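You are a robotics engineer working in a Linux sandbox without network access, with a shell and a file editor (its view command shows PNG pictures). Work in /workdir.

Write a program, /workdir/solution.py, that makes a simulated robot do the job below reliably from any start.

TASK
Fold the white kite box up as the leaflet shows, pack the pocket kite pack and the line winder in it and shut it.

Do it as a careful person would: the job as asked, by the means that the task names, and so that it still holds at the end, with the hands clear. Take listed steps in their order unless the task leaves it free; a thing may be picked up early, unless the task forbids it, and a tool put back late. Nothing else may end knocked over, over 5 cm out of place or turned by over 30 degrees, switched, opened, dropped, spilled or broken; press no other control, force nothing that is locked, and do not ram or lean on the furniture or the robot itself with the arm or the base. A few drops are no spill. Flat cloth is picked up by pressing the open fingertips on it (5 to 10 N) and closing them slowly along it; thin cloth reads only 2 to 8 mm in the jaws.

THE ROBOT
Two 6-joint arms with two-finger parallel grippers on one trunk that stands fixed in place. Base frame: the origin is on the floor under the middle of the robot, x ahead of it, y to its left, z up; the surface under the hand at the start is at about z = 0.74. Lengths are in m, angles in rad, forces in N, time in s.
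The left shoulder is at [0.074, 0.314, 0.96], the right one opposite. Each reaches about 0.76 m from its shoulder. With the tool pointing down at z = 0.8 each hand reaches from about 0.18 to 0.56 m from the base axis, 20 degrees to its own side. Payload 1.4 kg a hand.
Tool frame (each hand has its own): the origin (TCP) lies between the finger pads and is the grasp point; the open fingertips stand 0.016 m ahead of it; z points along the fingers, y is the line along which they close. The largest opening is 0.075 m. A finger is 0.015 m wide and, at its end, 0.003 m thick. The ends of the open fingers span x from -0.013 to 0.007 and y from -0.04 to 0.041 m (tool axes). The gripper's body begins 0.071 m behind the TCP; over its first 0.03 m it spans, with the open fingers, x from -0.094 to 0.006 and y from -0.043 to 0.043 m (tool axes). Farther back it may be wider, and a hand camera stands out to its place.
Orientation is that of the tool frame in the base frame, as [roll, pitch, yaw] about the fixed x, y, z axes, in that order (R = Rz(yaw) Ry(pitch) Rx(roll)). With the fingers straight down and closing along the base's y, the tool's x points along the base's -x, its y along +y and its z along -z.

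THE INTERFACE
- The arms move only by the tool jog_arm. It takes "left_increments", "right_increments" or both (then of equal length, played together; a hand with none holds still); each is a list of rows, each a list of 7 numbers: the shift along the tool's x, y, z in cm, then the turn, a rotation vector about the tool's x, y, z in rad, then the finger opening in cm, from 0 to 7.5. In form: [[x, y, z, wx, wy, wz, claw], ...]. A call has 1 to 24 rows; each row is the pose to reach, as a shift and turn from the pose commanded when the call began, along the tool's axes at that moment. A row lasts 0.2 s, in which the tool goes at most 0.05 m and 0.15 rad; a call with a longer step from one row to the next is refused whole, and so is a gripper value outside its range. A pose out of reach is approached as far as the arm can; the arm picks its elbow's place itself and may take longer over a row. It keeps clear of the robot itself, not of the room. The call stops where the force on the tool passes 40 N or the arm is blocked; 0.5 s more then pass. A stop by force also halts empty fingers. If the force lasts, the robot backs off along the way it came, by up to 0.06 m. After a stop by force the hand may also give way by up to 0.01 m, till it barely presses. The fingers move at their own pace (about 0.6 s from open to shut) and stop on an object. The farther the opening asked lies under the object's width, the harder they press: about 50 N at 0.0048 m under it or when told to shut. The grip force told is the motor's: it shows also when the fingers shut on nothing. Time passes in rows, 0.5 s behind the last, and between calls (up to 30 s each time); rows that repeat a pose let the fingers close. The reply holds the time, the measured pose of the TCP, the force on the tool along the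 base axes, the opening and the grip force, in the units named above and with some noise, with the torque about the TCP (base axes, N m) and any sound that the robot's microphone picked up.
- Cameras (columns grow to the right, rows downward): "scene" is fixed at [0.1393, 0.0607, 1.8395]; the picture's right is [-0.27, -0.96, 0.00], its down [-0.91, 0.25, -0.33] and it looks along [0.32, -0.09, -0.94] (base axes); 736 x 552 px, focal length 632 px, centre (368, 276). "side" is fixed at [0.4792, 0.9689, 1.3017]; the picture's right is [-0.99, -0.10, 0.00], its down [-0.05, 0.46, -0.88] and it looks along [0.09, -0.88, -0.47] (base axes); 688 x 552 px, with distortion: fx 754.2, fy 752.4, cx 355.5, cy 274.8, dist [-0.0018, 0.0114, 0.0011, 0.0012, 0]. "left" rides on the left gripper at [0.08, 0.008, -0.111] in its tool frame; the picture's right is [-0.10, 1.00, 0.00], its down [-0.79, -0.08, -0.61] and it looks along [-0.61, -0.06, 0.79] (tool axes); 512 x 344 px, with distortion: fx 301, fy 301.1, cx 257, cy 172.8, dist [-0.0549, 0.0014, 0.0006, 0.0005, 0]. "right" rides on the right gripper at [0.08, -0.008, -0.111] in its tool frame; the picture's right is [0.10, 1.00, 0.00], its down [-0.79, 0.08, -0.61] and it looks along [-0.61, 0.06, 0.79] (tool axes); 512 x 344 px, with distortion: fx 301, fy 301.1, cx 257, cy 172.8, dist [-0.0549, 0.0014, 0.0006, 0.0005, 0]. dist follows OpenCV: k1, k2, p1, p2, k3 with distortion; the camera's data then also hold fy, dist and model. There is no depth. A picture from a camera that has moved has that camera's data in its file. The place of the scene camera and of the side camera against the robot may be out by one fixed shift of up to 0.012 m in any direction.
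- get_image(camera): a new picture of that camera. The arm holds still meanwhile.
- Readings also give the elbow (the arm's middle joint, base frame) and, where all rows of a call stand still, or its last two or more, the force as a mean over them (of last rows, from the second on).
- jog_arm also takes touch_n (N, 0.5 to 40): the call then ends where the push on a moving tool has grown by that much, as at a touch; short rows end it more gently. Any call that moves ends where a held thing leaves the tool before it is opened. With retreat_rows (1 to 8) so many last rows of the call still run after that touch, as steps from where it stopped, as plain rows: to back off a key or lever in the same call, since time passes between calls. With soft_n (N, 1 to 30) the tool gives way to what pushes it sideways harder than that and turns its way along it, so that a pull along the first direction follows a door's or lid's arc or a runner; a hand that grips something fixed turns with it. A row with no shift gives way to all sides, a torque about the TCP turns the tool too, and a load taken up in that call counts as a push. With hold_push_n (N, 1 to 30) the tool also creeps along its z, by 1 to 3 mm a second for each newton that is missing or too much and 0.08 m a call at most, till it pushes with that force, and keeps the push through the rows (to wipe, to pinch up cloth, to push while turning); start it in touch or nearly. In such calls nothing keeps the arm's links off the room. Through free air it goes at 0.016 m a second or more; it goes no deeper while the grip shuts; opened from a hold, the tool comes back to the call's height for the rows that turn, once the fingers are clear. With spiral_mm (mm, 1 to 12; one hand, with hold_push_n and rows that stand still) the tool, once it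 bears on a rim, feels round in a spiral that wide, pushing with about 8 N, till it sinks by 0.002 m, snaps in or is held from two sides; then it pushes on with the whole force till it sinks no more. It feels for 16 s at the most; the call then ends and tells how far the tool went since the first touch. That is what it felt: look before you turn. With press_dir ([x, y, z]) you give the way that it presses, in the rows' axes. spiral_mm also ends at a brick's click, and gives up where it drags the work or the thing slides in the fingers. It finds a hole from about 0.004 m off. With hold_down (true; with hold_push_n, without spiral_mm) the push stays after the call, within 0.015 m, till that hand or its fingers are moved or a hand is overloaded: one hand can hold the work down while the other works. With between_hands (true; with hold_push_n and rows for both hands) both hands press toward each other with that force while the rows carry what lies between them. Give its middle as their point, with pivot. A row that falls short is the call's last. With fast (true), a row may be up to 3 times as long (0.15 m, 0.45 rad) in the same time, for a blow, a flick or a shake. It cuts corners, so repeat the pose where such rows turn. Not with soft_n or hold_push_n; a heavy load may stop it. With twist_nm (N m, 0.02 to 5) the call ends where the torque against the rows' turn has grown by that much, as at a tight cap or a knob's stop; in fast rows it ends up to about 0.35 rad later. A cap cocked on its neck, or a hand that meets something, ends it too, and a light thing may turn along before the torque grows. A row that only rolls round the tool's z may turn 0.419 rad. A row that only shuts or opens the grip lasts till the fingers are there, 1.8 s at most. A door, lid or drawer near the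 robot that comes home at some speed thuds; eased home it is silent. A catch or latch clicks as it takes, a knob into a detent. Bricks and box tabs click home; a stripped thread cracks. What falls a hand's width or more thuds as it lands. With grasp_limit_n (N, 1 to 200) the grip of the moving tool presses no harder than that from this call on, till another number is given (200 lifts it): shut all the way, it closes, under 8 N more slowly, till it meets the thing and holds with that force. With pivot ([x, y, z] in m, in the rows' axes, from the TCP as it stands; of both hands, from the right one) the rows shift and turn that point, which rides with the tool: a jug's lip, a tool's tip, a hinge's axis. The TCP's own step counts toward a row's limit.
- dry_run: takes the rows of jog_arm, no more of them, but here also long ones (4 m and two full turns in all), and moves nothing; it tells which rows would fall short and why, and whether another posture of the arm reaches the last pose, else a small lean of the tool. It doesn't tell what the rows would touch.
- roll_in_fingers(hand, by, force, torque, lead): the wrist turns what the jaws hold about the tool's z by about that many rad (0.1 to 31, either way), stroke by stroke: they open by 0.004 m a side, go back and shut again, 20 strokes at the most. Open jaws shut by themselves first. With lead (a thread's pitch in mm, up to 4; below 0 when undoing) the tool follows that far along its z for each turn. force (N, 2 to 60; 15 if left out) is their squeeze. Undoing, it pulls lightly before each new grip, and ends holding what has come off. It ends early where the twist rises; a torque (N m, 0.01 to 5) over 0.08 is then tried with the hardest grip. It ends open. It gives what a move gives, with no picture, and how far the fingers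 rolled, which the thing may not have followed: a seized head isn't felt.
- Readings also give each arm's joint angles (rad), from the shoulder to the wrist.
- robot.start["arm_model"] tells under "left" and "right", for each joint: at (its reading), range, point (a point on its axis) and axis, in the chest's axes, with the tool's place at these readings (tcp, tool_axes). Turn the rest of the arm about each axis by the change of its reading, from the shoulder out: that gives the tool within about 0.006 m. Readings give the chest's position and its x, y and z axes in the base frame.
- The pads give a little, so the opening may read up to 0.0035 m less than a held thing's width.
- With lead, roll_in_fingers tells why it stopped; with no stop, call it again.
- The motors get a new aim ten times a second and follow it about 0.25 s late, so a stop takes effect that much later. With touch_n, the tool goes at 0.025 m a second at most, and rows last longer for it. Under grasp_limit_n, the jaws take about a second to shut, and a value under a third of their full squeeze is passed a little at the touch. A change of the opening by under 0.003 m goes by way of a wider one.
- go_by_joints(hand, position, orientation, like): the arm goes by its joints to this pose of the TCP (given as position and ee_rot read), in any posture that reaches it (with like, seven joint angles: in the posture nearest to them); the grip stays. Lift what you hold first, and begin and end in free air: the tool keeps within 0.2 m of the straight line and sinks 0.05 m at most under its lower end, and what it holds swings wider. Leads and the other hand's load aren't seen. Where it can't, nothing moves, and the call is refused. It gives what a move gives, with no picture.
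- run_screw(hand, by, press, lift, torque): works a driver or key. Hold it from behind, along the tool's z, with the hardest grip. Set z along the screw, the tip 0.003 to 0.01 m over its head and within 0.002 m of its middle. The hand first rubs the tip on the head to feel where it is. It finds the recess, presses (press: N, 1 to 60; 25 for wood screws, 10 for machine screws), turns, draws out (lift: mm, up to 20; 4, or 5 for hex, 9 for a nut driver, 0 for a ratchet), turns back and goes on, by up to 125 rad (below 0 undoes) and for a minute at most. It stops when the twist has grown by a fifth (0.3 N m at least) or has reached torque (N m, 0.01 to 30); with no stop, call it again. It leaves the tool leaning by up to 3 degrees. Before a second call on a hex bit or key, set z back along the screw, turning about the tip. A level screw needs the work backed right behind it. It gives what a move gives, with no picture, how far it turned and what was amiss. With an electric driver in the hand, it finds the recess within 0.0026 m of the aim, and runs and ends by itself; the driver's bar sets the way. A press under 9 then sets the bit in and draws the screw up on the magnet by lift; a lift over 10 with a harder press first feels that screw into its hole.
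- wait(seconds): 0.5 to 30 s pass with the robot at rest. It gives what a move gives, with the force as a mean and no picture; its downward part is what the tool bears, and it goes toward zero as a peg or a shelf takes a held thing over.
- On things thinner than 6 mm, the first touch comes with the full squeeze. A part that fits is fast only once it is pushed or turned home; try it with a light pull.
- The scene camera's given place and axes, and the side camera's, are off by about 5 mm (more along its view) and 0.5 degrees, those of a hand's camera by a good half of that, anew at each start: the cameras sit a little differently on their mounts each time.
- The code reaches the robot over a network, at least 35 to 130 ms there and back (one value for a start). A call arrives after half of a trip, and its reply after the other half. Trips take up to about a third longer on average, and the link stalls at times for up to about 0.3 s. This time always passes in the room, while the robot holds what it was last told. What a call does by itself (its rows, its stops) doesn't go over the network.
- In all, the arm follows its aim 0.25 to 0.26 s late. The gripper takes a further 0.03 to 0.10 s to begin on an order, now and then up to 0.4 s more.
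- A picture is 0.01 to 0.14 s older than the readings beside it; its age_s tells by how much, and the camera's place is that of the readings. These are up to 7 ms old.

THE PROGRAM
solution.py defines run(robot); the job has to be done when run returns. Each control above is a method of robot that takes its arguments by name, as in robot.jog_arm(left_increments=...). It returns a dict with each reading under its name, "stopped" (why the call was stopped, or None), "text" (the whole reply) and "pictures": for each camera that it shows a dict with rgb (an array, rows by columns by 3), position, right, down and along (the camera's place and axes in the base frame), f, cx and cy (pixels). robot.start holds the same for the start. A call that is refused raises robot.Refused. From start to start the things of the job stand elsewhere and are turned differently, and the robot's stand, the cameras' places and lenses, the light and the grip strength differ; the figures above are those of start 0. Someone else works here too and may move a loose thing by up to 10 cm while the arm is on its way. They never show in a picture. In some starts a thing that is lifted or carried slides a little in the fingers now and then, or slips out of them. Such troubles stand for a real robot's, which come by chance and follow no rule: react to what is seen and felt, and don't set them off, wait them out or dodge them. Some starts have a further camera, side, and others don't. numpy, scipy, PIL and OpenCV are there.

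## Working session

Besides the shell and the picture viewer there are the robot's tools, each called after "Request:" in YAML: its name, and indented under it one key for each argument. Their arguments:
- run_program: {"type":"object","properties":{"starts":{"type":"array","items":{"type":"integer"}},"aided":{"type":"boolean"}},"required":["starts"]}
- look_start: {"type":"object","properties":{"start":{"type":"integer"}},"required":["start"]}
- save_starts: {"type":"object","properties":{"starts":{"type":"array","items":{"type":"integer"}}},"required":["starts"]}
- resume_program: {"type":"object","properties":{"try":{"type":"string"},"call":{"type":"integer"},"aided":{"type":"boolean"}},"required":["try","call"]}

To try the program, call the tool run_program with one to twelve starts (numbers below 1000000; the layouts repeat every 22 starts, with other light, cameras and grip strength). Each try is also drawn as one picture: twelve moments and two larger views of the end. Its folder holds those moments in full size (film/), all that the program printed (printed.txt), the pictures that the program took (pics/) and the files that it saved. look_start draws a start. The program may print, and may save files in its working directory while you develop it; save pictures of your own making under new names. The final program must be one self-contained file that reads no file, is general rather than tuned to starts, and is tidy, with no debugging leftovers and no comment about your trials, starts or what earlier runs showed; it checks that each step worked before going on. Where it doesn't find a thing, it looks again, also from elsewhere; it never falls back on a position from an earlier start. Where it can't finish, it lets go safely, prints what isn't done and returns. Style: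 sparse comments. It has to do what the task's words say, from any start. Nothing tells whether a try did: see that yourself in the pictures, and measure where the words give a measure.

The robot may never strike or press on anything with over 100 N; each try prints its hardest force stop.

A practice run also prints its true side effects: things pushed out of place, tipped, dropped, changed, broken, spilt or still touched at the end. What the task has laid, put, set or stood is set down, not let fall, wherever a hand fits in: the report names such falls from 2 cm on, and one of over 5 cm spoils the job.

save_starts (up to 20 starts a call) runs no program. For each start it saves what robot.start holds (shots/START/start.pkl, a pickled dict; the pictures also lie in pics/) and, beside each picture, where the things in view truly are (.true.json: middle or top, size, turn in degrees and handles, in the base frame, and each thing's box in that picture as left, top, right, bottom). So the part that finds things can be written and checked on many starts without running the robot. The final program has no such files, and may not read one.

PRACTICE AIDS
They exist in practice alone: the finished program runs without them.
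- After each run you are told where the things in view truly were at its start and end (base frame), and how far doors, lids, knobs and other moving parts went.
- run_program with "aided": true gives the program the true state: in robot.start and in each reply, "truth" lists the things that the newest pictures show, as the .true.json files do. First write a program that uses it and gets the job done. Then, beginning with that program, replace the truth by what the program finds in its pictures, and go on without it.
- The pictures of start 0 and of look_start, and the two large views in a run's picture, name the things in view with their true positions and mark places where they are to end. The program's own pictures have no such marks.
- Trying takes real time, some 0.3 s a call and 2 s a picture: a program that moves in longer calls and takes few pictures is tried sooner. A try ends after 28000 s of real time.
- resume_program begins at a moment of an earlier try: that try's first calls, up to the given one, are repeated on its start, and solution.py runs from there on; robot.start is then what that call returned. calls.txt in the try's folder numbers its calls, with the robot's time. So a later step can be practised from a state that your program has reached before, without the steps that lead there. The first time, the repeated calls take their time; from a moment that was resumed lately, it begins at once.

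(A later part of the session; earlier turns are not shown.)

```bash
cd /workdir && cat dev/h_fold.py
```

```text
def ray(angle):
    return vec(0, cosd(angle), sind(angle))


def placed(C, point, R, opening=None, force=(0, 0, 0), finger=0.0):
    """Step in frame C that puts a fingertip, `finger` along the tool's y, on the point."""
    lever = R @ vec(0, finger, 0)
    force = C[:3, :3] @ vec(*force)
    return Step(C @ pose(R, vec(*point) - lever), opening, force, np.cross(C[:3, :3] @ lever / 1000, force))


def tilted(elevation, flip, lean=0.0):
    """Hand that points at a crease from this elevation, its jaws across the crease; lean is toward +x."""
    return frame(-(ray(elevation) * cosd(lean) + EX * sind(lean)), flip * EX)


class Folder(Watcher):
    """The strokes that raise and fold panels."""

    def ease(self, arm, steps):
        """Least distance of a stroke from the joints' limits and from the robot's own body."""
        margin = min(arm.margin(step.T) for step in steps)
        if margin < 0:
            return margin
        balls = np.vstack([arm_balls(arm, step.T, 0)[12:] for step in steps])
        return min(margin, (room_clearance(balls) + 3) / 60)

    def pick(self, make, *choices, enough=0.3):
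        """The first choice that is easy to reach, else the easiest; make gives its arm and steps."""
        ease, _, choice = max((min(self.ease(*make(*c)), enough), -i, c) for i, c in enumerate(product(*choices)))
        if ease < 0:
            raise Trouble("a stroke is out of reach")
        return choice

    def best_flip(self, arm, make):
        return self.pick(lambda flip: (arm, make(flip)), (1, -1))[0]

    def scoop(self, arm, C, length, top=48.0, flips=(1, -1), lean=0.0, inset=9.0, press=16.0):
        """Raises a flat panel: one fingertip presses behind the crease while the other takes the panel's edge,
        rocks it up a little and comes back for a deeper hold."""
        wide = min(75.0, length + inset + 7)

        def step(flip, angle, span, opening, back, height=0.0, inner=press, outer=0.0):
            R = tilted(90 + angle, flip, lean)
            made = placed(C, (0, -back, HALF + height + 7.5 * abs(R[2, 0])), R, opening, (0, 0, -inner), flip * span / 2)
            made.wrench += placed(C, (0, 0, 0), R, 0, (0, 0, -outer), -flip * span / 2).wrench
            return made

        flip, = self.pick(lambda flip: (arm, [step(flip, a, 60, 0, inset) for a in (0, top)]), flips)
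        self.travel(arm, step(flip, -2.5, wide, wide, inset, 40).T, wide)
        self.move({arm: [step(flip, -2.5, wide, wide, inset, 9, 0)]})
        self.move({arm: [step(flip, -3, wide, wide, inset, 0, 0), step(flip, -3, wide, wide, inset, outer=3)]}, 28)
        for angle, back in ((22, inset), (top, 6), (top, 5)):
            if back < inset:
                self.move({arm: [step(flip, -3, wide, wide, back, outer=2)]})
            self.move({arm: [step(flip, -3, length + back - 1, 0, back, outer=2)]}, 25, rest=5, grasp_limit_n=14)
            span = arm.width
            held = span > length - 14
            if held:
                self.move({arm: [step(flip, a, span - a / 12, 0, back - a / 16) for a in np.linspace(0, angle, 4)[1:]]})
                held = arm.width > min(span, length) - 10
            if held and angle == top:
                self.note(self.robot.wait(seconds=3))
            self.move({arm: [step(flip, angle, wide, wide, 5, inner=0.6 * press)]}, 60)
            if held and angle == top:
                break
        self.move({arm: [step(flip, top, wide, wide, 5, 15, 0), step(flip, top, wide, wide, 0, 65, 0)]})
        return held

    def pinch_fold(self, arm, C, start, end, lean=0.0, radius=34.0):
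        """Pinches a raised panel and turns it about its crease."""
        def step(flip, angle, opening, radius=radius, push=0.0):
            return placed(C, radius * ray(angle), tilted(angle, flip, lean), opening, -push * ray(angle))

        first, free = max(start, 42), 0.68 * (end - 17)
        flip = self.best_flip(arm, lambda flip: [step(flip, a, 0) for a in np.linspace(first, end, 5)])
        self.travel(arm, step(flip, first, 55, radius + 50).T, 55)
        self.move({arm: [step(flip, first, 55)]}, 70)
        self.move({arm: [step(flip, first, 0)]}, rest=5, grasp_limit_n=35)
        if arm.width > 0.5:
            self.move({arm: [step(flip, a, 0, push=2) for a in np.linspace(first, end, 12)]}, 80)
            self.note(self.robot.wait(seconds=5))
            self.move({arm: [step(flip, a, 0) for a in np.linspace(end, free, 6)]}, 80)
        else:
            free = first
        self.move({arm: [step(flip, free, 40)]}, rest=2)
        self.move({arm: [step(flip, free, 40, radius + 55)]})

    def hold(self, arm, T, press=14.0):
        self.travel(arm, raised(T, 45), 0)
        self.move({arm: [Step(raised(T, 9))]}, 70)
        if not self.move({arm: [Step(T), Step(T, 0, -press * EZ)]}, 26):
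            self.move({arm: [Step(arm.aim.T, 0, -0.8 * press * EZ)]}, 26)

    def unhold(self, arm, height=70.0):
        T = arm.aim.T
        self.move({arm: [Step(T), Step(raised(T, height))]})

    def rocked(self, tip):
        """The box with its base tipped up about the back crease."""
        hinge = self.box.crease("back")
        return Box(about(hinge[:3, 3], hinge[:3, 0], -tip) @ self.box.T, {**self.box.angles, "back": tip})

    def tip_up(self, arm, end=54.0, free=22.0):
        """Breaks the back wall's crease: one hand keeps that wall flat while the other tips the base up by the front wall."""
        mate, wall = self.other(arm), self.box.angle("front")

        def step(tip, opening=0, radius=34.0):
            angle = wall - max(tip - free, 0) / 6
            return placed(self.rocked(tip).crease("front", 45), radius * ray(angle), tilted(angle, -1, -30), opening)

        self.hold(mate, placed(self.box.crease("back", -30), (0, 13, HALF + 2), tilted(43, 1)).T, 15)
        self.travel(arm, step(0, radius=88).T, 45)
        self.move({arm: [step(0, 45)]}, 70)
        self.move({arm: [step(0)]}, rest=5, grasp_limit_n=35)
        self.move({arm: [step(tip) for tip in np.linspace(0, end, 7)[1:]]}, 60)
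        self.note(self.robot.wait(seconds=3))
        self.move({arm: [step(tip) for tip in np.linspace(end, free, 4)[1:]]}, 60)
        self.let_go(arm, 45, 70)
        T = mate.aim.T
        self.move({mate: [Step(T), Step(backed(raised(T, 25), 50))]})

    def level_base(self, arm):
        """Presses the base onto the table; it rocks up while the lid lies low."""
        def hand(tip, lean, rise=0.0):
            point = apply(self.rocked(tip).T, (30, -10, 3 + rise))
            return pose(self.box.T[:3, :3] @ frame((0, sind(lean), -cosd(lean)), EX), point)

        flat, low = self.box, self.box.angle("back") < 38
        lean, tip = (-16, 24) if low else (10, 0)
        way = [hand(tip, lean, 62), hand(tip, lean, 8), hand(tip / 2, lean / 2, 7), hand(0, 4, 7), hand(0, 4), hand(0, 22)]
        self.box = self.rocked(tip) if low else flat
        self.travel(arm, way[0], 0)
        self.box = flat
        self.move({arm: [Step(T) for T in way[1:4]]}, 80)
        self.move({arm: [Step(way[4]), Step(way[4], 0, -8 * EZ), Step(way[5], 0, -14 * EZ)]}, 28)

    def push_back_wall(self, arm, along=35.0, end=146.0):
        """One hand holds the base while the other gets under the lid and pushes the wall over. It ends alone,
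        its fingertips lodged in the lid's crease."""
        C, mate = self.box.crease("back"), self.other(arm)

        def step(flip, radius, angle, elevation, push=0.0, down=0.0):
            point = radius * ray(angle) + 4 * ray(angle - 90) + along * np.interp(radius, (60, 190), (1, -0.3)) * EX
            return placed(C, point, tilted(elevation, flip), 0, push * ray(angle + 90) - down * EZ)

        def steps(flip):
            under = ((225, 8, 40), (190, 7, 40), (190, 25, 40, 0.5), (175, 45, 40, 1), (140, 58, 40, 1), (90, 58, 38, 1.5))
            return ([step(flip, *row) for row in under] + [step(flip, 65, a, max(38, a - 45), 2.5) for a in (58, 75, 90, 105, 118)],
                    [step(flip, r, a, 72 + (a - 120) / 4, 2.5, 3 + (a - 120) / 4) for r, a in np.linspace((64, 120), (59, end), 4)])

        flip = self.best_flip(arm, lambda flip: sum(steps(flip), []))
        first, second = steps(flip)
        self.travel(arm, first[0].T, 0)
        self.move({arm: first + second[:1]}, 70)
        T = mate.aim.T
        out = backed(raised(T, 20), 70)
        self.move({mate: [Step(T), Step(raised(T, 20)), Step(out), Step(pose(None, 10 * EZ - 135 * C[:3, 1]) @ out)]})
        self.move({arm: second + [step(flip, 58, end + 4, 79, 3, 12)]}, 40, rest=3)
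        self.probe("pushed")
        self.note(self.robot.wait(seconds=4))
        self.move({arm: [step(flip, 62, a, a / 2 + 5) for a in np.linspace(end, 95, 5)] + [step(flip, 62, 70, 45), step(flip, 130, 55, 45)]}, 60)

    def slide(self, goal):
        """Takes the box by its raised front wall and slides it."""
        start, angle = self.box.T, self.box.angle("front")
        grip = inverse(start) @ self.box.crease("front")

        def step(T, along, flip, lean, opening=0, radius=33.0):
            return placed(T @ grip, along * EX + radius * ray(angle), tilted(angle, flip, lean), opening)

        def way(share, arm, *hold):
            stages = [blend(start, goal, s) for s in np.linspace(0, share, 7)]
            return arm, [step(start, *hold, 45, 80)] + [step(T, *hold) for T in stages] + [step(stages[-1], *hold, 30, 80)]

        share, arm, *hold = self.pick(way, (1, 0.7, 0.45), self.arms.values(), (35, -35), (1, -1), (0, 20, -20), enough=0.15)
        above, *steps, away = way(share, arm, *hold)[1]
        self.park(self.other(arm))
        self.travel(arm, above.T, 45)
        self.move({arm: [Step(steps[0].T, 45)]}, 70)
        self.move({arm: steps[:1]}, rest=5, grasp_limit_n=35)
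        self.move({arm: steps}, 70, rest=2)
        self.box = Box(blend(start, goal, share), self.box.angles)
        self.move({arm: [Step(steps[-1].T, 30)]}, rest=3)
        self.move({arm: [away]})

    def fold_ear(self, arm, wall, side, end=152.0):
        """Pushes an ear round with the shut fingers, low down, so that the wall stays as it is."""
        toward, roll, swing = (1, (-18, -12, 2), (-6, 2, 18)) if wall == "front" else (-1, (-60, -60, -60), (3, -8, -38))
        hinge = vec(90 * side, -(56.5 + 15 * cosd(self.box.angle(wall))) * toward, 16)

        def step(angle, radius=36.0, gap=0.0, push=0.0):
            along, ahead = (vec(side * cosd(a), toward * sind(a), 0) for a in (angle, angle + 90))
            R = leaning(90 - side * (90 - np.interp(angle, (0, 60, 150), swing)), 50) @ turn(EZ, np.interp(angle, (0, 60, 150), roll) * side)
            gap += HALF + np.abs(ahead @ R) @ vec(7.5, 3, 0)
            return placed(self.box.T, hinge + radius * along - gap * ahead, R, 0, push * ahead)

        first = self.box.angle((wall + " ear", side))
        self.travel(arm, raised(backed(step(first, 42, 17).T, 35), 15), 0)
        self.move({arm: [step(first, 42, 15)] + [step(a, push=1) for a in np.linspace(first + 10, end, 10)]}, 60)
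        self.probe("ear")
        self.note(self.robot.wait(seconds=4))
        self.move({arm: [step(a) for a in np.linspace(end, 75, 6)] + [Step(backed(step(70).T, 60))]}, 80)

    def hold_base(self, arm, side):
        """Presses the base down near the side wall on this side."""
        self.hold(arm, placed(self.box.crease(("outer", side), -8), (0, -56, HALF + 3), tilted(74, side, 24 * side)).T)

    def stand_wall(self, arm, wall, side, end=92.0):
        """Pinches an ear that is folded in and draws its wall upright by it."""
        C, first = self.box.crease(wall), self.box.angle(wall)
        along, lean, up, inward = (90 * side, 38, 31, 32) if wall == "back" else (-90 * side, -24, 18, 40)

        def step(angle, opening=0):
            point = along * EX + up * ray(angle) + inward * ray(angle + 90)
            out = ray(angle + lean)
            return placed(C, point, frame(-out, ray(angle + lean + (90 if wall == "back" else -90))), opening)

        self.travel(arm, backed(step(first).T, 65), 28)
        self.move({arm: [step(first, 28)]}, 70)
        self.move({arm: [step(first)]}, rest=5, grasp_limit_n=35)
        self.move({arm: [step(a) for a in np.linspace(first, end, 4)[1:]]}, 30, rest=2)

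    def let_go(self, arm, opening=28, distance=70):
        T = arm.aim.T
        self.move({arm: [Step(T, opening)]}, rest=3)
        self.move({arm: [Step(backed(T, distance))]})

    def roll_side(self, arm, side, prop):
        """Brings a side wall up; one finger rolls its inner wall over the ears while the other backs it."""
        C = self.box.crease(("outer", side), -6)

        def step(point, elevation, opening=0.0, lean=29.0, force=(0, 0, 0), finger=side):
            return placed(C, point, tilted(elevation, side, lean * side), opening, force, finger * opening / 2)

        def face(outer, top, inner, radius):
            slope = outer + top + inner
            return 59 * ray(outer) + 6.8 * ray(outer + top) + radius * ray(slope) + 3 * ray(slope - 90), ray(slope + 90)

        def push(shape, force, *hand):
            point, normal = face(*shape)
            return step(point, *hand, force=force * normal)

        def span(shape, backing):
            point, gap = face(*shape)[0], vec(0, *backing) - face(*shape)[0]
            return step(point, heading(gap[1:]) + 90, np.linalg.norm(gap))

        def behind(outer, radius, elevation, lean, force=0.0):
            return step(radius * ray(outer) + 3 * ray(outer - 90), elevation, 62, lean, force * ray(outer + 90), -side)

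        sprung = self.box.angle(("outer", side)) > 35
        if sprung:
            self.travel(arm, backed(behind(22, 62, 36, 12).T, 45), 62)
            self.move({arm: [behind(22, 62, 36, 12), behind(36, 44, 36, 12), behind(60, 42, 40, 20, 1), behind(88, 42, 46, 29, 2)]}, 50)
        else:
            self.travel(arm, step((0, 150, 22), 40, 0, 0).T, 0)
            self.move({arm: [step((0, y, z), 40, 0, 0) for y, z in ((138, 8), (132, 3.5), (126, 2), (111, 2))]}, 36)
            self.move({arm: [push((10, 5, 20, 42), 1, 40, 0, 0), push((25, 8, 22, 34), 1, 42, 0, 5)]}, 60)
            self.move({arm: [Step(arm.aim.T, 64)]}, rest=4)
            self.move({arm: [push((48, 12, 24, 26), 1.5, 44, 64, 12), push((68, 18, 24, 18), 2, 46, 64, 20),
                             push((86, 30, 24, 13), 2.5, 50, 64), push((90, 58, 22, 13), 3, 53, 64)]}, 50)
        if prop:
            self.unhold(self.other(arm))
            self.stand_wall(self.other(arm), "back", -side, 87.5)
        if sprung:
            self.move({arm: [span((90, 85, 45, 30), (3, 28))]}, 30)
        else:
            self.move({arm: [push((90, top, 22, 12), 4, 55, 60) for top in (75, 90, 105)]}, 20, rest=3)
            self.move({arm: [push((90, 98, 35, 24), 2.5, 56, 52)]}, 30)
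        self.move({arm: [span((90, 96, 50, 34), (4, 22)), span((90, 94, 62, 39), (2, 20))]}, 30)
        self.probe("rolled")
        return self.latch(arm, *(step((0, -3.4, z), 90).T for z in (22, 11)))

    def latch(self, arm, high, low):
        """Squeezes the rolled wall a little further each time till its tabs click into their slots."""
        goal = self.clicks + 2

        def squeeze(gap, force=45):
            self.move({arm: [Step(high, arm.width + 3.2)]}, 40)
            self.move({arm: [Step(high, gap)]}, rest=4, grasp_limit_n=force)
            self.probe(f"gap {gap} w {arm.width:.1f} clicks {self.clicks - goal + 2}")

        def bear():
            self.move({arm: [Step(high, None, -4 * EZ), Step(low)]}, 25, rest=2)
            self.probe(f"gap bear w {arm.width:.1f} clicks {self.clicks - goal + 2}")

        for round in range(OPT.pop("rounds", 2)):
            hard = (round + OPT["v"]) % 2
            for _ in range(4):
                if self.clicks < goal and arm.width > (10 if hard else 14.5):
                    squeeze(0 if hard else 11.5)
            if hard and self.clicks < goal:
                if arm.width > 9 or round:
                    squeeze(0)
                self.move({arm: [Step(high, 0)]}, rest=4, grasp_limit_n=4)
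                self.probe(f"gap soft w {arm.width:.1f} clicks {self.clicks - goal + 2}")
                bear()
            for gap in (11, 10.3, 9.7, 9.1, 8.5, 7.8, 7):
                if self.clicks < goal:
                    squeeze(gap)
                if self.clicks < goal:
                    bear()
        self.move({arm: [Step(arm.aim.T, 30)]}, rest=3)
        self.move({arm: [Step(raised(arm.aim.T, 80))]})
        return self.clicks >= goal - 1

    def drag_plan(self, goal):
        """Two points of the blank on which the hands can slide it as far toward the goal as possible."""
        spots = [(u, v) for u in (-190, -125, 125, 190) for v in (-30, 30)]
        spots += [(u, v) for u in (-60, 60) for v in (-88, 0, 88, 145, 200)] + [(0, 250)]
        now = self.box.T
        whole = abs(wrap(heading(goal[:3, 0]) - heading(now[:3, 0])))
        for share in min(1, 48 / max(whole, 1)) * vec(1, 0.7, 0.45, 0.25):
            stages = [blend(now, goal, s) for s in np.linspace(0, share, 5)]
            for T in stages[1:]:
                T[0, 3] -= max(0, Box(T).corners()[:, 0].max() - BACK_OF_ROOM + 12)
            choices = {}
            for arm in self.arms.values():
                choices[arm] = []
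                for spot in spots:
                    track = [self.pointing(arm, apply(T, (*spot, 3))) for T in stages]
                    if min(T[0, 3] for T in track) > 325 and min(arm.margin(T) for T in track[::2]) > 0.2:
                        choices[arm].append((track, spot))
            best = None
            for a, p in choices[self.arms["left"]]:
                for b, q in choices[self.arms["right"]]:
                    apart = min(A[1, 3] - B[1, 3] for A, B in zip(a, b))
                    score = min(np.hypot(p[0] - q[0], p[1] - q[1]), 300) + 0.3 * apart
                    if apart > 140 and (best is None or score > best[0]):
                        best = (score, dict(zip(self.arms.values(), (a, b))))
            if best:
                return best[1]
        raise Trouble("the hands find no hold to slide the blank")

    def pointing(self, arm, point):
        """Hand over a point of the table, leaning back toward its shoulder where the point is far."""
        out = vec(point[0] - arm.kin.points[0][0], point[1] - arm.kin.points[0][1], 0)
        lean = np.interp(np.linalg.norm(out), (420, 640), (0, 40))
        return pose(frame(unit(out) * sind(lean) - EZ * cosd(lean), -EX), point)

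    def drag(self, tracks, press=7.0):
        """Slides what lies under the fingertips along their tracks."""
        if any(ball_gap(arm_balls(arm, raised(track[0], 40), 0), arm_balls(self.other(arm), self.other(arm).aim.T, 0)) < 60
               for arm, track in tracks.items()):
            self.park()
        for arm, track in tracks.items():
            self.travel(arm, raised(track[0], 40), 0)
        self.move({arm: [Step(raised(track[0], 8))] for arm, track in tracks.items()})
        self.move({arm: [Step(track[0]), Step(track[0], 0, -press * EZ)] for arm, track in tracks.items()}, 28)
        self.move({arm: [Step(B, 0, press * (0.5 * unit(B[:3, 3] - A[:3, 3] + 0.01 * EX) - EZ)) for A, B in zip(track, track[1:])]
                   for arm, track in tracks.items()}, 55)
        self.move({arm: [Step(track[-1], 0, -0.5 * press * EZ), Step(raised(track[-1], 50))] for arm, track in tracks.items()})
```

```bash
cd /workdir && cat dev/x_dev.py dev/roll.sh; for s in 13 14; do echo "=== $s"; grep -n "TROUBLE\|FAILED\|slid\|== state\|gap" runs/070_start$s/log.txt | cut -c1-200 | tail -30; done
```

```text
import pickle, os, sys, time, copy, traceback, builtins
np.set_printoptions(precision=1,suppress=True,linewidth=160)
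LOGF=open('log.txt','w')
def print(*a,**k):
    builtins.print(*a,**k,file=LOGF); LOGF.flush()
NCALL=[0]; OPT={'probe':(),'override':True,'stop':None}
LONG={'front wall':'front','back wall':'back','lid':'lid','tuck flap':'tuck'}
for _s,_n in ((1,'right'),(-1,'left')):
    for _k,_v in {'front ear':'front ear','back ear':'back ear','lid wing':'wing','outer wall':'outer','wall top':'top','inner wall':'inner'}.items(): LONG[f'{_n} {_k}']=(_v,_s)
TRUE={'T':None,'angles':{},'things':{},'fresh':set(),'tilt':0}; RAW=[]
def absorb(tr):
    for x in tr or []:
        n=x['name']
        if n=='white kite box': TRUE['T']=pose(turn(EZ,x['yaw']),(x['centre'][0]*1000,x['centre'][1]*1000,740)); TRUE['tilt']=x['tilt']; TRUE['fresh'].add('T')
        elif n[15:] in LONG: TRUE['angles'][LONG[n[15:]]]=x['now']; TRUE['fresh'].add(LONG[n[15:]])
        elif n in SIZES: TRUE['things'][n]=(1000*np.array(x['centre']),x['yaw'],x.get('tilt'))
class Counting:
    def __init__(s,r): s.r=r; s.start=r.start; s.Refused=r.Refused; absorb(r.start.get('truth'))
    def __getattr__(s,n):
        def f(**k):
            NCALL[0]+=1; r=getattr(s.r,n)(**k)
            if n=='get_image': absorb(r.get('truth')); RAW[:]=[r['pictures'][k['camera']]]
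            else: TRUE['fresh']=set()
            return r
        return f
_note=Rig.note
def note(self,reply):
    ex=[l[:110] for l in reply['text'].split('\n') if l and not l.startswith(('left_','right_','time','chest','stops so','left joints','right joints'))]
    F=[f"{h[0]}{np.linalg.norm(reply[h+'_force']):.0f}" for h in HANDS if np.linalg.norm(reply[h+'_force'])>29]
    fr=sys._getframe(1)
    while fr.f_code.co_name in ('play','move','new','run','squeeze','bear'): fr=fr.f_back
    if ex or F: print('  NOTE',NCALL[0],f'{fr.f_code.co_name}:{fr.f_lineno}',*F,*ex)
    if NCALL[0]>OPT.get('cap',1e9): raise KeyboardInterrupt
    if 0: print('  NOTE',NCALL[0],sys._getframe(3).f_code.co_name,*ex)
    return _note(self,reply)
Rig.note=note
def short(n): return n if isinstance(n,str) else ''.join(w[0] for w in n[0].split())+'+-'[n[1]<0]
LAST={}
def fmt(est=None):
    A=TRUE['angles']; T=TRUE['T']
    if T is None: return f"{est.T[:2,3].round().astype(int).tolist()} {heading(est.T[:3,0]):.0f} "+' '.join(f'{short(k)}={v:.0f}' for k,v in est.angles.items() if abs(v-LAST.get(k,0))>1.4 and not LAST.update({k:v})) if est else ''
    ch=[k for k in NAMES if k in TRUE['fresh'] and (abs(A[k]-LAST.get(k,0))>1.4 or est and abs(est.angle(k)-A[k])>2.5)]; LAST.update({k:A[k] for k in ch})
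    s=f"{T[:2,3].round().astype(int).tolist()} {heading(T[:3,0]):.0f}"+(f" tilt {TRUE['tilt']}" if TRUE['tilt']>1 else '')
    if est: s+=f" e{(est.T-T)[:2,3].round().astype(int).tolist()}{wrap(heading(est.T[:3,0])-heading(T[:3,0])):+.0f}"
    return s+' '+' '.join(f'{short(k)}={A[k]:.0f}'+(f'({est.angle(k)-A[k]:+.0f})' if est and abs(est.angle(k)-A[k])>1.5 else '') for k in ch)
def show(arm,B,tag=''):
    t=lambda T: (inverse(B)@T)[:3,3]
    print(tag,arm.hand[0],'tip',t(arm.pose),'aim',t(arm.aim.T),'F',B[:3,:3].T@arm.force,'w',round(arm.width,1))
def probe(self,tag):
    if isinstance(tag,Exception): print('TROUBLE',NCALL[0],repr(tag),[f'{f.name}:{f.lineno}' for f in traceback.extract_tb(tag.__traceback__)[1:]]); snap(self,('scene','side')); return
    if tag.startswith('gap'): print('   ',NCALL[0],tag,'z',round(min(a.pose[2,3] for a in self.arms.values() if a.width>5)-740) if max(a.width for a in self.arms.values())>5 else ''); return
    if not tag.startswith(tuple(OPT['probe'])):
        if tag.startswith('slid'): print('   ',tag)
        return
    snap(self,('scene','side'))
    print(NCALL[0],' ',tag,fmt())
    for a in self.arms.values():
        if a.aim.T[2,3]<900: show(a,self.box.T,'     ')
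Pilot.probe=probe
_shoot=Watcher.shoot
def shoot(self,name):
    v=_shoot(self,name); d=dict(RAW[0]); d['rgb']=cv2.imencode('.jpg',np.asarray(d['rgb'],np.uint8),[1,96,cv2.IMWRITE_JPEG_SAMPLING_FACTOR,cv2.IMWRITE_JPEG_SAMPLING_FACTOR_444])[1]; v.raw=(d,v.T,cv2.imencode('.png',v.free.astype('u1'))[1]); return v
Watcher.shoot=shoot
_follow=Watcher.follow; LOOKS=open('looks.pkl','wb')
def follow(self,views,ranges):
    prior=self.box; t=time.process_time()
    try: _follow(self,views,ranges)
    except Trouble as e:
        if not OPT['override']: raise
        self.share=0
    if TRUE['T'] is not None:
        pickle.dump((NCALL[0],[v.raw for v in views],(prior.T,prior.angles),ranges,copy.deepcopy(TRUE)),LOOKS); LOOKS.flush()
    print(NCALL[0],sys._getframe(2).f_code.co_name if sys._getframe(2).f_code.co_name!='expect' else sys._getframe(3).f_code.co_name,fmt(self.box),f'F{self.box.angle("front"):.0f} B{self.box.angle("back"):.0f} q{self.share:.2f}')
    if OPT['override'] and TRUE['T'] is not None:
        bad=[k for k in TRUE['fresh'] if k!='T' and abs(self.box.angle(k)-TRUE['angles'][k])>7]
        if 'T' in TRUE['fresh'] and (np.linalg.norm((self.box.T-TRUE['T'])[:2,3])>28 or abs(wrap(heading(self.box.T[:3,0])-heading(TRUE['T'][:3,0])))>7): self.box.T=TRUE['T']; bad.append('T')
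        if bad: print('  TRACKFAIL',*map(short,bad)); self.box=self.box.bent({k:TRUE['angles'][k] for k in bad if k!='T'})
Watcher.follow=follow
def after(cls,name,f):
    old=getattr(cls,name)
    def new(self,*a,**k):
        r=old(self,*a,**k); f(self,r,*a); return r
    setattr(cls,name,new)
after(Watcher,'find_box',lambda s,r:print(NCALL[0],'blank',fmt(s.box)))
after(Watcher,'solve',lambda s,r:print(NCALL[0],'cal',len(s.sightings),round(s.result.cost),fmt(s.box),s.result.x[:6]))
def snap(s,cams):
    for c in cams:
        if c=='any': c='side' if 'side' in s.robot.start['pictures'] else 'scene'
        if c in s.robot.start['pictures']: s.robot.get_image(camera=c)
def film(s,r,paths,*a):
    fr=sys._getframe(2)
    while fr.f_code.co_name in ('play','run'): fr=fr.f_back
    if fr.f_code.co_name in OPT.get('film',()):
        n=NCALL[0]; snap(s,[next(iter(paths)).hand if c=='hand' else c for c in OPT.get('cams',('side',))]); B=inverse(s.box.T)
        print(n,f' {fr.f_code.co_name[:8]}:{fr.f_lineno}',fmt() if OPT.get('cams',1) else '',*[f"| {a.hand[0]} w{a.width:.1f} {apply(B,a.pose[:3,3]).round()} e{B[:3,:3]@(a.pose-a.aim.T)[:3,3]} F{(B[:3,:3]@a.force).round()}" for a in paths])
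after(Rig,'move',film)
def tt(n): return (TRUE['things'][n][0].round().astype(int).tolist(),*TRUE['things'][n][1:]) if n in TRUE['things'] else ''
after(Watcher,'find',lambda s,r,n:print(NCALL[0],'find',n[-4:],s.things[n][:2,3].round().astype(int).tolist(),round(heading(s.things[n][:3,0])),tt(n)))
after(Packer,'take',lambda s,r,a,n:print(NCALL[0],'take',r,round(a.width,1),tt(n)))
after(Job,'pack',lambda s,r,n,*a:print('    in box',*[(apply(inverse(TRUE['T']),p).round().astype(int).tolist(),round(wrap(y-heading(TRUE['T'][:3,0]))),t) for p,y,t in TRUE['things'].values()]))
def save(job,k):
    robot,job.robot=job.robot,None; reply,job.reply=job.reply,None; job.result=None
    def plain(o): return {n:(plain(v) if isinstance(v,(Arm,Camera,Box,Step,Kinematics)) else v) for n,v in o.__dict__.items() if n!='arm'}
    pickle.dump(dict(k=k,call=NCALL[0],start={n:v for n,v in robot.start.items() if n!='truth'} if not os.path.exists('start.pkl') else None,arms={h:{n:getattr(a,n) for n in ('offsets','trunk','lead','shift','command','wanted','reading','joints','width','lost')} for h,a in job.arms.items()},
        aims={h:(a.aim.T,a.aim.opening,a.aim.wrench) for h,a in job.arms.items()},cams={n:c.error for n,c in job.cameras.items()},box=(job.box.T,job.box.angles),things=job.things,
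        extra={n:v for n,v in job.__dict__.items() if n in('sightings','places','clicks','seen','broken','latched')},true=TRUE),open(f'state{k}.pkl','wb'))
    open('start.pkl','w'); job.robot,job.reply=robot,reply
def restore(robot):
    import glob
    here=1000*np.r_[robot.start['left_position'],robot.start['right_position']]; best=None
    for f in glob.glob('/workdir/runs/*/state*.pkl'):
        if int(f.split('/')[-2].split('_')[0])<63: continue
        d=pickle.load(open(f,'rb')); gap=np.abs(here-np.r_[d['arms']['left']['reading'][:3,3],d['arms']['right']['reading'][:3,3]]).sum()
        if best is None or gap<best[0]: best=(gap,f,d)
    gap,f,d=best; run=f.split('/')[-2]; print('restored',run,d['k'],round(gap,2)); OPT['k']=d['k']
    st=next(s for s in (pickle.load(open(f,'rb'))['start'] for f in sorted(glob.glob(f'/workdir/runs/{run}/state*.pkl'))) if s)
    robot=Counting(robot); robot.start=st; job=Job(robot); NCALL[0]=d['call']; TRUE.update(d['true'])
    for h,a in job.arms.items(): a.__dict__.update(d['arms'][h]); T,o,w=d['aims'][h]; a.aim=Step(T,o,w[:3],w[3:])
    for n,c in job.cameras.items(): c.error=d['cams'][n]
    job.box=Box(*d['box']); job.things=d['things']; job.__dict__.update(d['extra']); job.reply=None; return job
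def go(job,last=99):
    first=OPT.get('k',0)
    try:
        if first>1: job.look()
        for k,(what,step) in enumerate(job.steps()):
            if first<=k<=last:
                t=job.carry_out(step,2)
                if t: raise t
                save(job,k+1); print(f'== state{k+1} at call {NCALL[0]}: {what} (cpu {time.process_time():.0f})')
        print('DONE')
    except (Exception,KeyboardInterrupt) as e:
        print('FAILED',NCALL[0],repr(e),[f'{f.name}:{f.lineno}' for f in traceback.extract_tb(e.__traceback__)[1:]])
        snap(job,('scene','side'))
        print('   ',fmt())
#!/bin/bash
# usage: roll.sh RUN START from to
sed -n "/state$3/,/state$4/p" /workdir/runs/$1_start$2/log.txt | sed -E 's/ roll_sid:[0-9]+//; s/ q0\./ q./; s/\. /,/g; s/\.\]/]/g; s/ +/ /g; s/, /,/g; s/\[ /[/g; s/ \]/]/g; s/the commanded pose.*//; s/\(the readings.*//' | cut -c1-${5:-150}
=== 13
39:    299 gap 10.3 w 10.1 clicks 0 z 27
41:    300 gap bear w 10.1 clicks 2 z 13
43:== state7 at call 310: fold the right side wall (cpu 26)
48:    342 gap 11.5 w 19.5 clicks 0 z 27
49:    344 gap 11.5 w 17.9 clicks 0 z 26
50:    346 gap 11.5 w 13.2 clicks 0 z 27
51:    348 gap 11 w 11.1 clicks 0 z 24
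52:    349 gap bear w 11.1 clicks 0 z 11
53:    351 gap 10.3 w 10.4 clicks 0 z 20
54:    352 gap bear w 10.5 clicks 0 z 15
56:    355 gap 9.7 w 9.4 clicks 0 z 19
58:    356 gap bear w 9.4 clicks 2 z 17
60:== state8 at call 365: fold the left side wall (cpu 27)
61:    slid in box pack 0.13 [-4. 45. 22.] 105
64:    slid -3 score 0.66
66:    slid in box pack 0.88 [-5. 24. 22.] 4
68:== state9 at call 387: pack the kite pack (cpu 29)
69:    slid in box nder 0.19 [-41.  23.  20.] 10
73:    slid in box nder 0.18 [-38.  23.  20.] -171
77:    slid in box nder 0.18 [-38.  23.  20.] -171
81:    slid in box nder 0.18 [-38.  23.  20.] -171
85:    slid in box nder 0.18 [-38.  23.  20.] -171
86:TROUBLE 431 Trouble('the line winder is not in the box') ['<lambda>:1822', 'new:1907', 'pack:1747', 'attempts:1626']
88:    slid in box nder 0.18 [-38.  23.  20.] -171
92:    slid in box nder 0.18 [-38.  23.  20.] -171
96:    slid in box nder 0.18 [-38.  23.  20.] -171
100:    slid in box nder 0.18 [-38.  23.  20.] -171
104:    slid in box nder 0.18 [-38.  23.  20.] -171
105:TROUBLE 484 Trouble('the line winder is not in the box') ['<lambda>:1822', 'new:1907', 'pack:1747', 'attempts:1626']
106:FAILED 488 Trouble('the line winder is not in the box') ['carry_out:1804', '<lambda>:1822', 'new:1907', 'pack:1747', 'attempts:1626']
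=== 14
41:    310 gap 11 w 10.7 clicks 0 z 25
42:    311 gap bear w 10.9 clicks 0 z 13
43:    313 gap 10.3 w 10.4 clicks 0 z 23
44:    314 gap bear w 10.4 clicks 0 z 20
45:    316 gap 9.7 w 9.9 clicks 0 z 22
48:    318 gap bear w 9.4 clicks 2 z 19
50:== state7 at call 328: fold the right side wall (cpu 27)
56:    361 gap 11.5 w 19.5 clicks 0 z 27
57:    363 gap 11.5 w 16.2 clicks 0 z 27
58:    365 gap 11.5 w 13.1 clicks 0 z 26
60:    368 gap 11 w 10.6 clicks 0 z 26
62:    369 gap bear w 10.7 clicks 2 z 13
64:== state8 at call 378: fold the left side wall (cpu 28)
65:    slid in box pack 0.14 [-42.  13.  22.] 131
68:    slid -2 score 0.60
70:    slid in box pack 0.75 [ 3. 12. 22.] 23
72:== state9 at call 399: pack the kite pack (cpu 31)
73:    slid in box nder 0.21 [-45.  16.  20.] -163
77:    slid in box nder 0.21 [-45.  16.  20.] -163
81:    slid in box nder 0.21 [-45.  16.  20.] 17
85:    slid in box nder 0.22 [-45.  16.  20.] -163
89:    slid in box nder 0.21 [-45.  16.  20.] -163
90:TROUBLE 431 Trouble('the line winder is not in the box') ['<lambda>:1822', 'new:1907', 'pack:1747', 'attempts:1626']
92:    slid in box nder 0.21 [-45.  16.  20.] -163
96:    slid in box nder 0.21 [-45.  16.  20.] -163
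100:    slid in box nder 0.22 [-45.  16.  20.] -163
104:    slid in box nder 0.22 [-45.  16.  20.] -163
108:    slid in box nder 0.22 [-45.  16.  20.] -163
109:TROUBLE 472 Trouble('the line winder is not in the box') ['<lambda>:1822', 'new:1907', 'pack:1747', 'attempts:1626']
110:FAILED 476 Trouble('the line winder is not in the box') ['carry_out:1804', '<lambda>:1822', 'new:1907', 'pack:1747', 'attempts:1626']
```

```bash
cd /workdir && sed -n 60,80p runs/070_start13/log.txt | cut -c1-200; for s in 10 16 20; do echo "=== $s"; sed -n '/state8/,$p' runs/070_start$s/log.txt | cut -c1-220 | head -42; done
```

```text
== state8 at call 365: fold the left side wall (cpu 27)
    slid in box pack 0.13 [-4. 45. 22.] 105
369 find pack [424, 365] 34 ([427, 367, 749], -148.0, 0)
375 take True 45.1 ([427, 367, 749], -148.0, 0)
    slid -3 score 0.66
387 pack [404, 5] -88 e[-2, 2]+0  F87 B87 q0.67
    slid in box pack 0.88 [-5. 24. 22.] 4
    in box ([-4, 24, 12], -179, 0) ([384, 76, 8], 152, 0)
== state9 at call 387: pack the kite pack (cpu 29)
    slid in box nder 0.19 [-41.  23.  20.] 10
391 find nder [490, -372] 64 ([493, -376, 748], 64.0, 0)
393 take False 73.7 ([493, -376, 748], 64.0, 0)
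398 pack [404, 5] -88 e[-1, 2]+1  F87 B86 q0.68
    slid in box nder 0.18 [-38.  23.  20.] -171
402 find nder [490, -372] 64 ([493, -376, 748], 64.0, 0)
404 take False 74.0 ([493, -376, 748], 64.0, 0)
409 pack [404, 5] -88 e[-1, 2]+1  F87 B86 q0.68
    slid in box nder 0.18 [-38.  23.  20.] -171
413 find nder [490, -372] 64 ([493, -376, 748], 64.0, 0)
415 take False 74.1 ([493, -376, 748], 64.0, 0)
420 pack [404, 5] -88 e[-2, 2]+1  F87 B86 q0.69
=== 10
== state8 at call 385: fold the left side wall (cpu 29)
    slid in box pack 0.13 [-3. 45. 22.] 90
389 find pack [408, 376] -16 ([407, 374, 749], 164.0, 0)
395 take True 45.3 ([407, 374, 749], 164.0, 0)
    slid 4 score 0.59
407 pack [403, -5] -90 e[1, 5]+0  F86 B86 q0.66
    slid in box pack 0.89 [ 3. 27. 22.] -0
    in box ([3, 26, 12], -180, 0) ([377, -26, 8], -165, 0)
== state9 at call 407: pack the kite pack (cpu 32)
    slid in box nder 0.23 [-42.  18.  20.] 12
411 find nder [376, -372] 106 ([377, -382, 748], 105.0, 0)
417 take True 37.5 ([377, -382, 748], 105.0, 0)
    slid -2 score 0.48
430 pack [403, -5] -90 e[2, 6]+0  F84 B85 q0.64
    slid in box nder 0.89 [ -3. -27.  20.] 180
    in box ([4, 32, 12], -180, 0) ([-3, -26, 11], -1, 0)
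== state10 at call 430: pack the line winder (cpu 34)
TROUBLE 430 Trouble("a pose is out of the left hand's reach") ['fold_flaps:1760', 'hold_tuck:1504', 'grip:1407', 'travel:851']
439 carry_out [403, -5] -90 e[2, 6]+0  F84 B86 q0.64
TROUBLE 439 Trouble("a pose is out of the left hand's reach") ['fold_flaps:1760', 'hold_tuck:1504', 'grip:1407', 'travel:851']
FAILED 443 Trouble("a pose is out of the left hand's reach") ['carry_out:1804', 'fold_flaps:1760', 'hold_tuck:1504', 'grip:1407', 'travel:851']
    [403, -5] -90 
=== 16
== state8 at call 385: fold the left side wall (cpu 28)
    slid in box pack 0.13 [ 3. 45. 22.] 108
389 find pack [430, 536] 91 ([424, 540, 749], -91.0, 0)
395 take True 45.4 ([424, 540, 749], -91.0, 0)
    slid -4 score 0.70
408 pack [394, 9] -90 e[7, -1]-0  F86 B86 q0.66
    slid in box pack 0.84 [-3. 24. 22.] 0
    in box ([-2, 24, 12], -180, 0) ([384, 97, 8], 117, 0)
== state9 at call 408: pack the kite pack (cpu 31)
    slid in box nder 0.22 [-45.  21.  20.] -174
412 find nder [496, -370] -154 ([491, -375, 748], 27.0, 0)
418 take True 37.1 ([491, -375, 748], 27.0, 0)
    slid 0 score 0.58
430 pack [392, 9] -90 e[6, 0]+0  F86 B86 q0.66
    slid in box nder 0.82 [ -6. -24.  20.] 180
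    in box ([-3, 32, 12], -180, 0) ([-5, -26, 11], -180, 0)
== state10 at call 430: pack the line winder (cpu 33)
451 fold_flaps [387, 8] -90 e[7, 1]+0 w+=94(-10) F86 B86 q0.63
  TRACKFAIL w+
TROUBLE 451 Trouble("a pose is out of the right hand's reach") ['fold_flaps:1760', 'hold_tuck:1504', 'grip:1407', 'travel:851']
460 carry_out [387, 8] -90 e[7, 1]+0  F86 B86 q0.63
TROUBLE 460 Trouble("a pose is out of the right hand's reach") ['fold_flaps:1760', 'hold_tuck:1504', 'grip:1407', 'travel:851']
FAILED 464 Trouble("a pose is out of the right hand's reach") ['carry_out:1804', 'fold_flaps:1760', 'hold_tuck:1504', 'grip:1407', 'travel:851']
    [387, 8] -90 
=== 20
== state8 at call 382: fold the left side wall (cpu 29)
    slid in box pack 0.13 [-30.  -5.  22.] -127
394 bring_to [399, -2] -91 e[-1, 2]+1 i-=100(-2) F86 B86 q0.62
398 find pack [454, 449] 114 ([459, 449, 749], -67.0, 0)
404 take True 45.2 ([459, 449, 749], -67.0, 0)
    slid 4 score 0.60
416 pack [399, -2] -91 e[0, 1]+1  F86 B86 q0.62
    slid in box pack 0.88 [ 3. 24. 22.] -180
    in box ([5, 27, 12], 0, 0) ([348, 0, 8], -19, 0)
== state9 at call 416: pack the kite pack (cpu 33)
    slid in box nder 0.23 [45. 21. 20.] 174
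420 find nder [396, -344] 70 ([393, -350, 748], -110.0, 0)
422 take False 73.6 ([393, -350, 748], -110.0, 0)
428 pack [399, -2] -91 e[-1, 2]+1  F86 B86 q0.63
    slid in box nder 0.23 [45. 12. 20.] 162
432 find nder [396, -344] 70 ([393, -350, 748], -110.0, 0)
434 take False 74.4 ([393, -350, 748], -110.0, 0)
440 pack [399, -2] -91 e[-1, 2]+1  F86 B86 q0.63
    slid in box nder 0.23 [45. 12. 20.] 162
444 find nder [397, -344] 70 ([393, -350, 748], -110.0, 0)
446 take False 73.6 ([393, -350, 748], -110.0, 0)
452 pack [399, -2] -91 e[-1, 2]+1  F86 B86 q0.63
    slid in box nder 0.23 [45. 12. 20.] 162
456 find nder [396, -344] 70 ([393, -350, 748], -110.0, 0)
458 take False 73.6 ([393, -350, 748], -110.0, 0)
464 pack [399, -2] -91 e[-1, 2]+1  F86 B86 q0.63
    slid in box nder 0.23 [45. 12. 20.] 162
TROUBLE 464 Trouble('the line winder is not in the box') ['<lambda>:1822', 'new:1907', 'pack:1747', 'attempts:1626']
473 carry_out [399, -2] -91 e[-1, 2]+1  F86 B86 q0.64
    slid in box nder 0.22 [45. 12. 20.] 162
477 find nder [396, -344] 70 ([393, -350, 748], -110.0, 0)
479 take False 74.2 ([393, -350, 748], -110.0, 0)
485 pack [399, -2] -91 e[-1, 2]+1  F86 B85 q0.63
    slid in box nder 0.22 [45. 12. 20.] 162
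489 find nder [396, -344] 70 ([393, -350, 748], -110.0, 0)
491 take False 74.2 ([393, -350, 748], -110.0, 0)
497 pack [399, -2] -91 e[-1, 2]+1  F86 B85 q0.63
    slid in box nder 0.23 [45. 12. 20.] 162
501 find nder [396, -344] 70 ([393, -350, 748], -110.0, 0)
503 take False 74.0 ([393, -350, 748], -110.0, 0)
509 pack [399, -2] -91 e[-1, 2]+1  F86 B86 q0.62
    slid in box nder 0.23 [45. 12. 20.] -18
```

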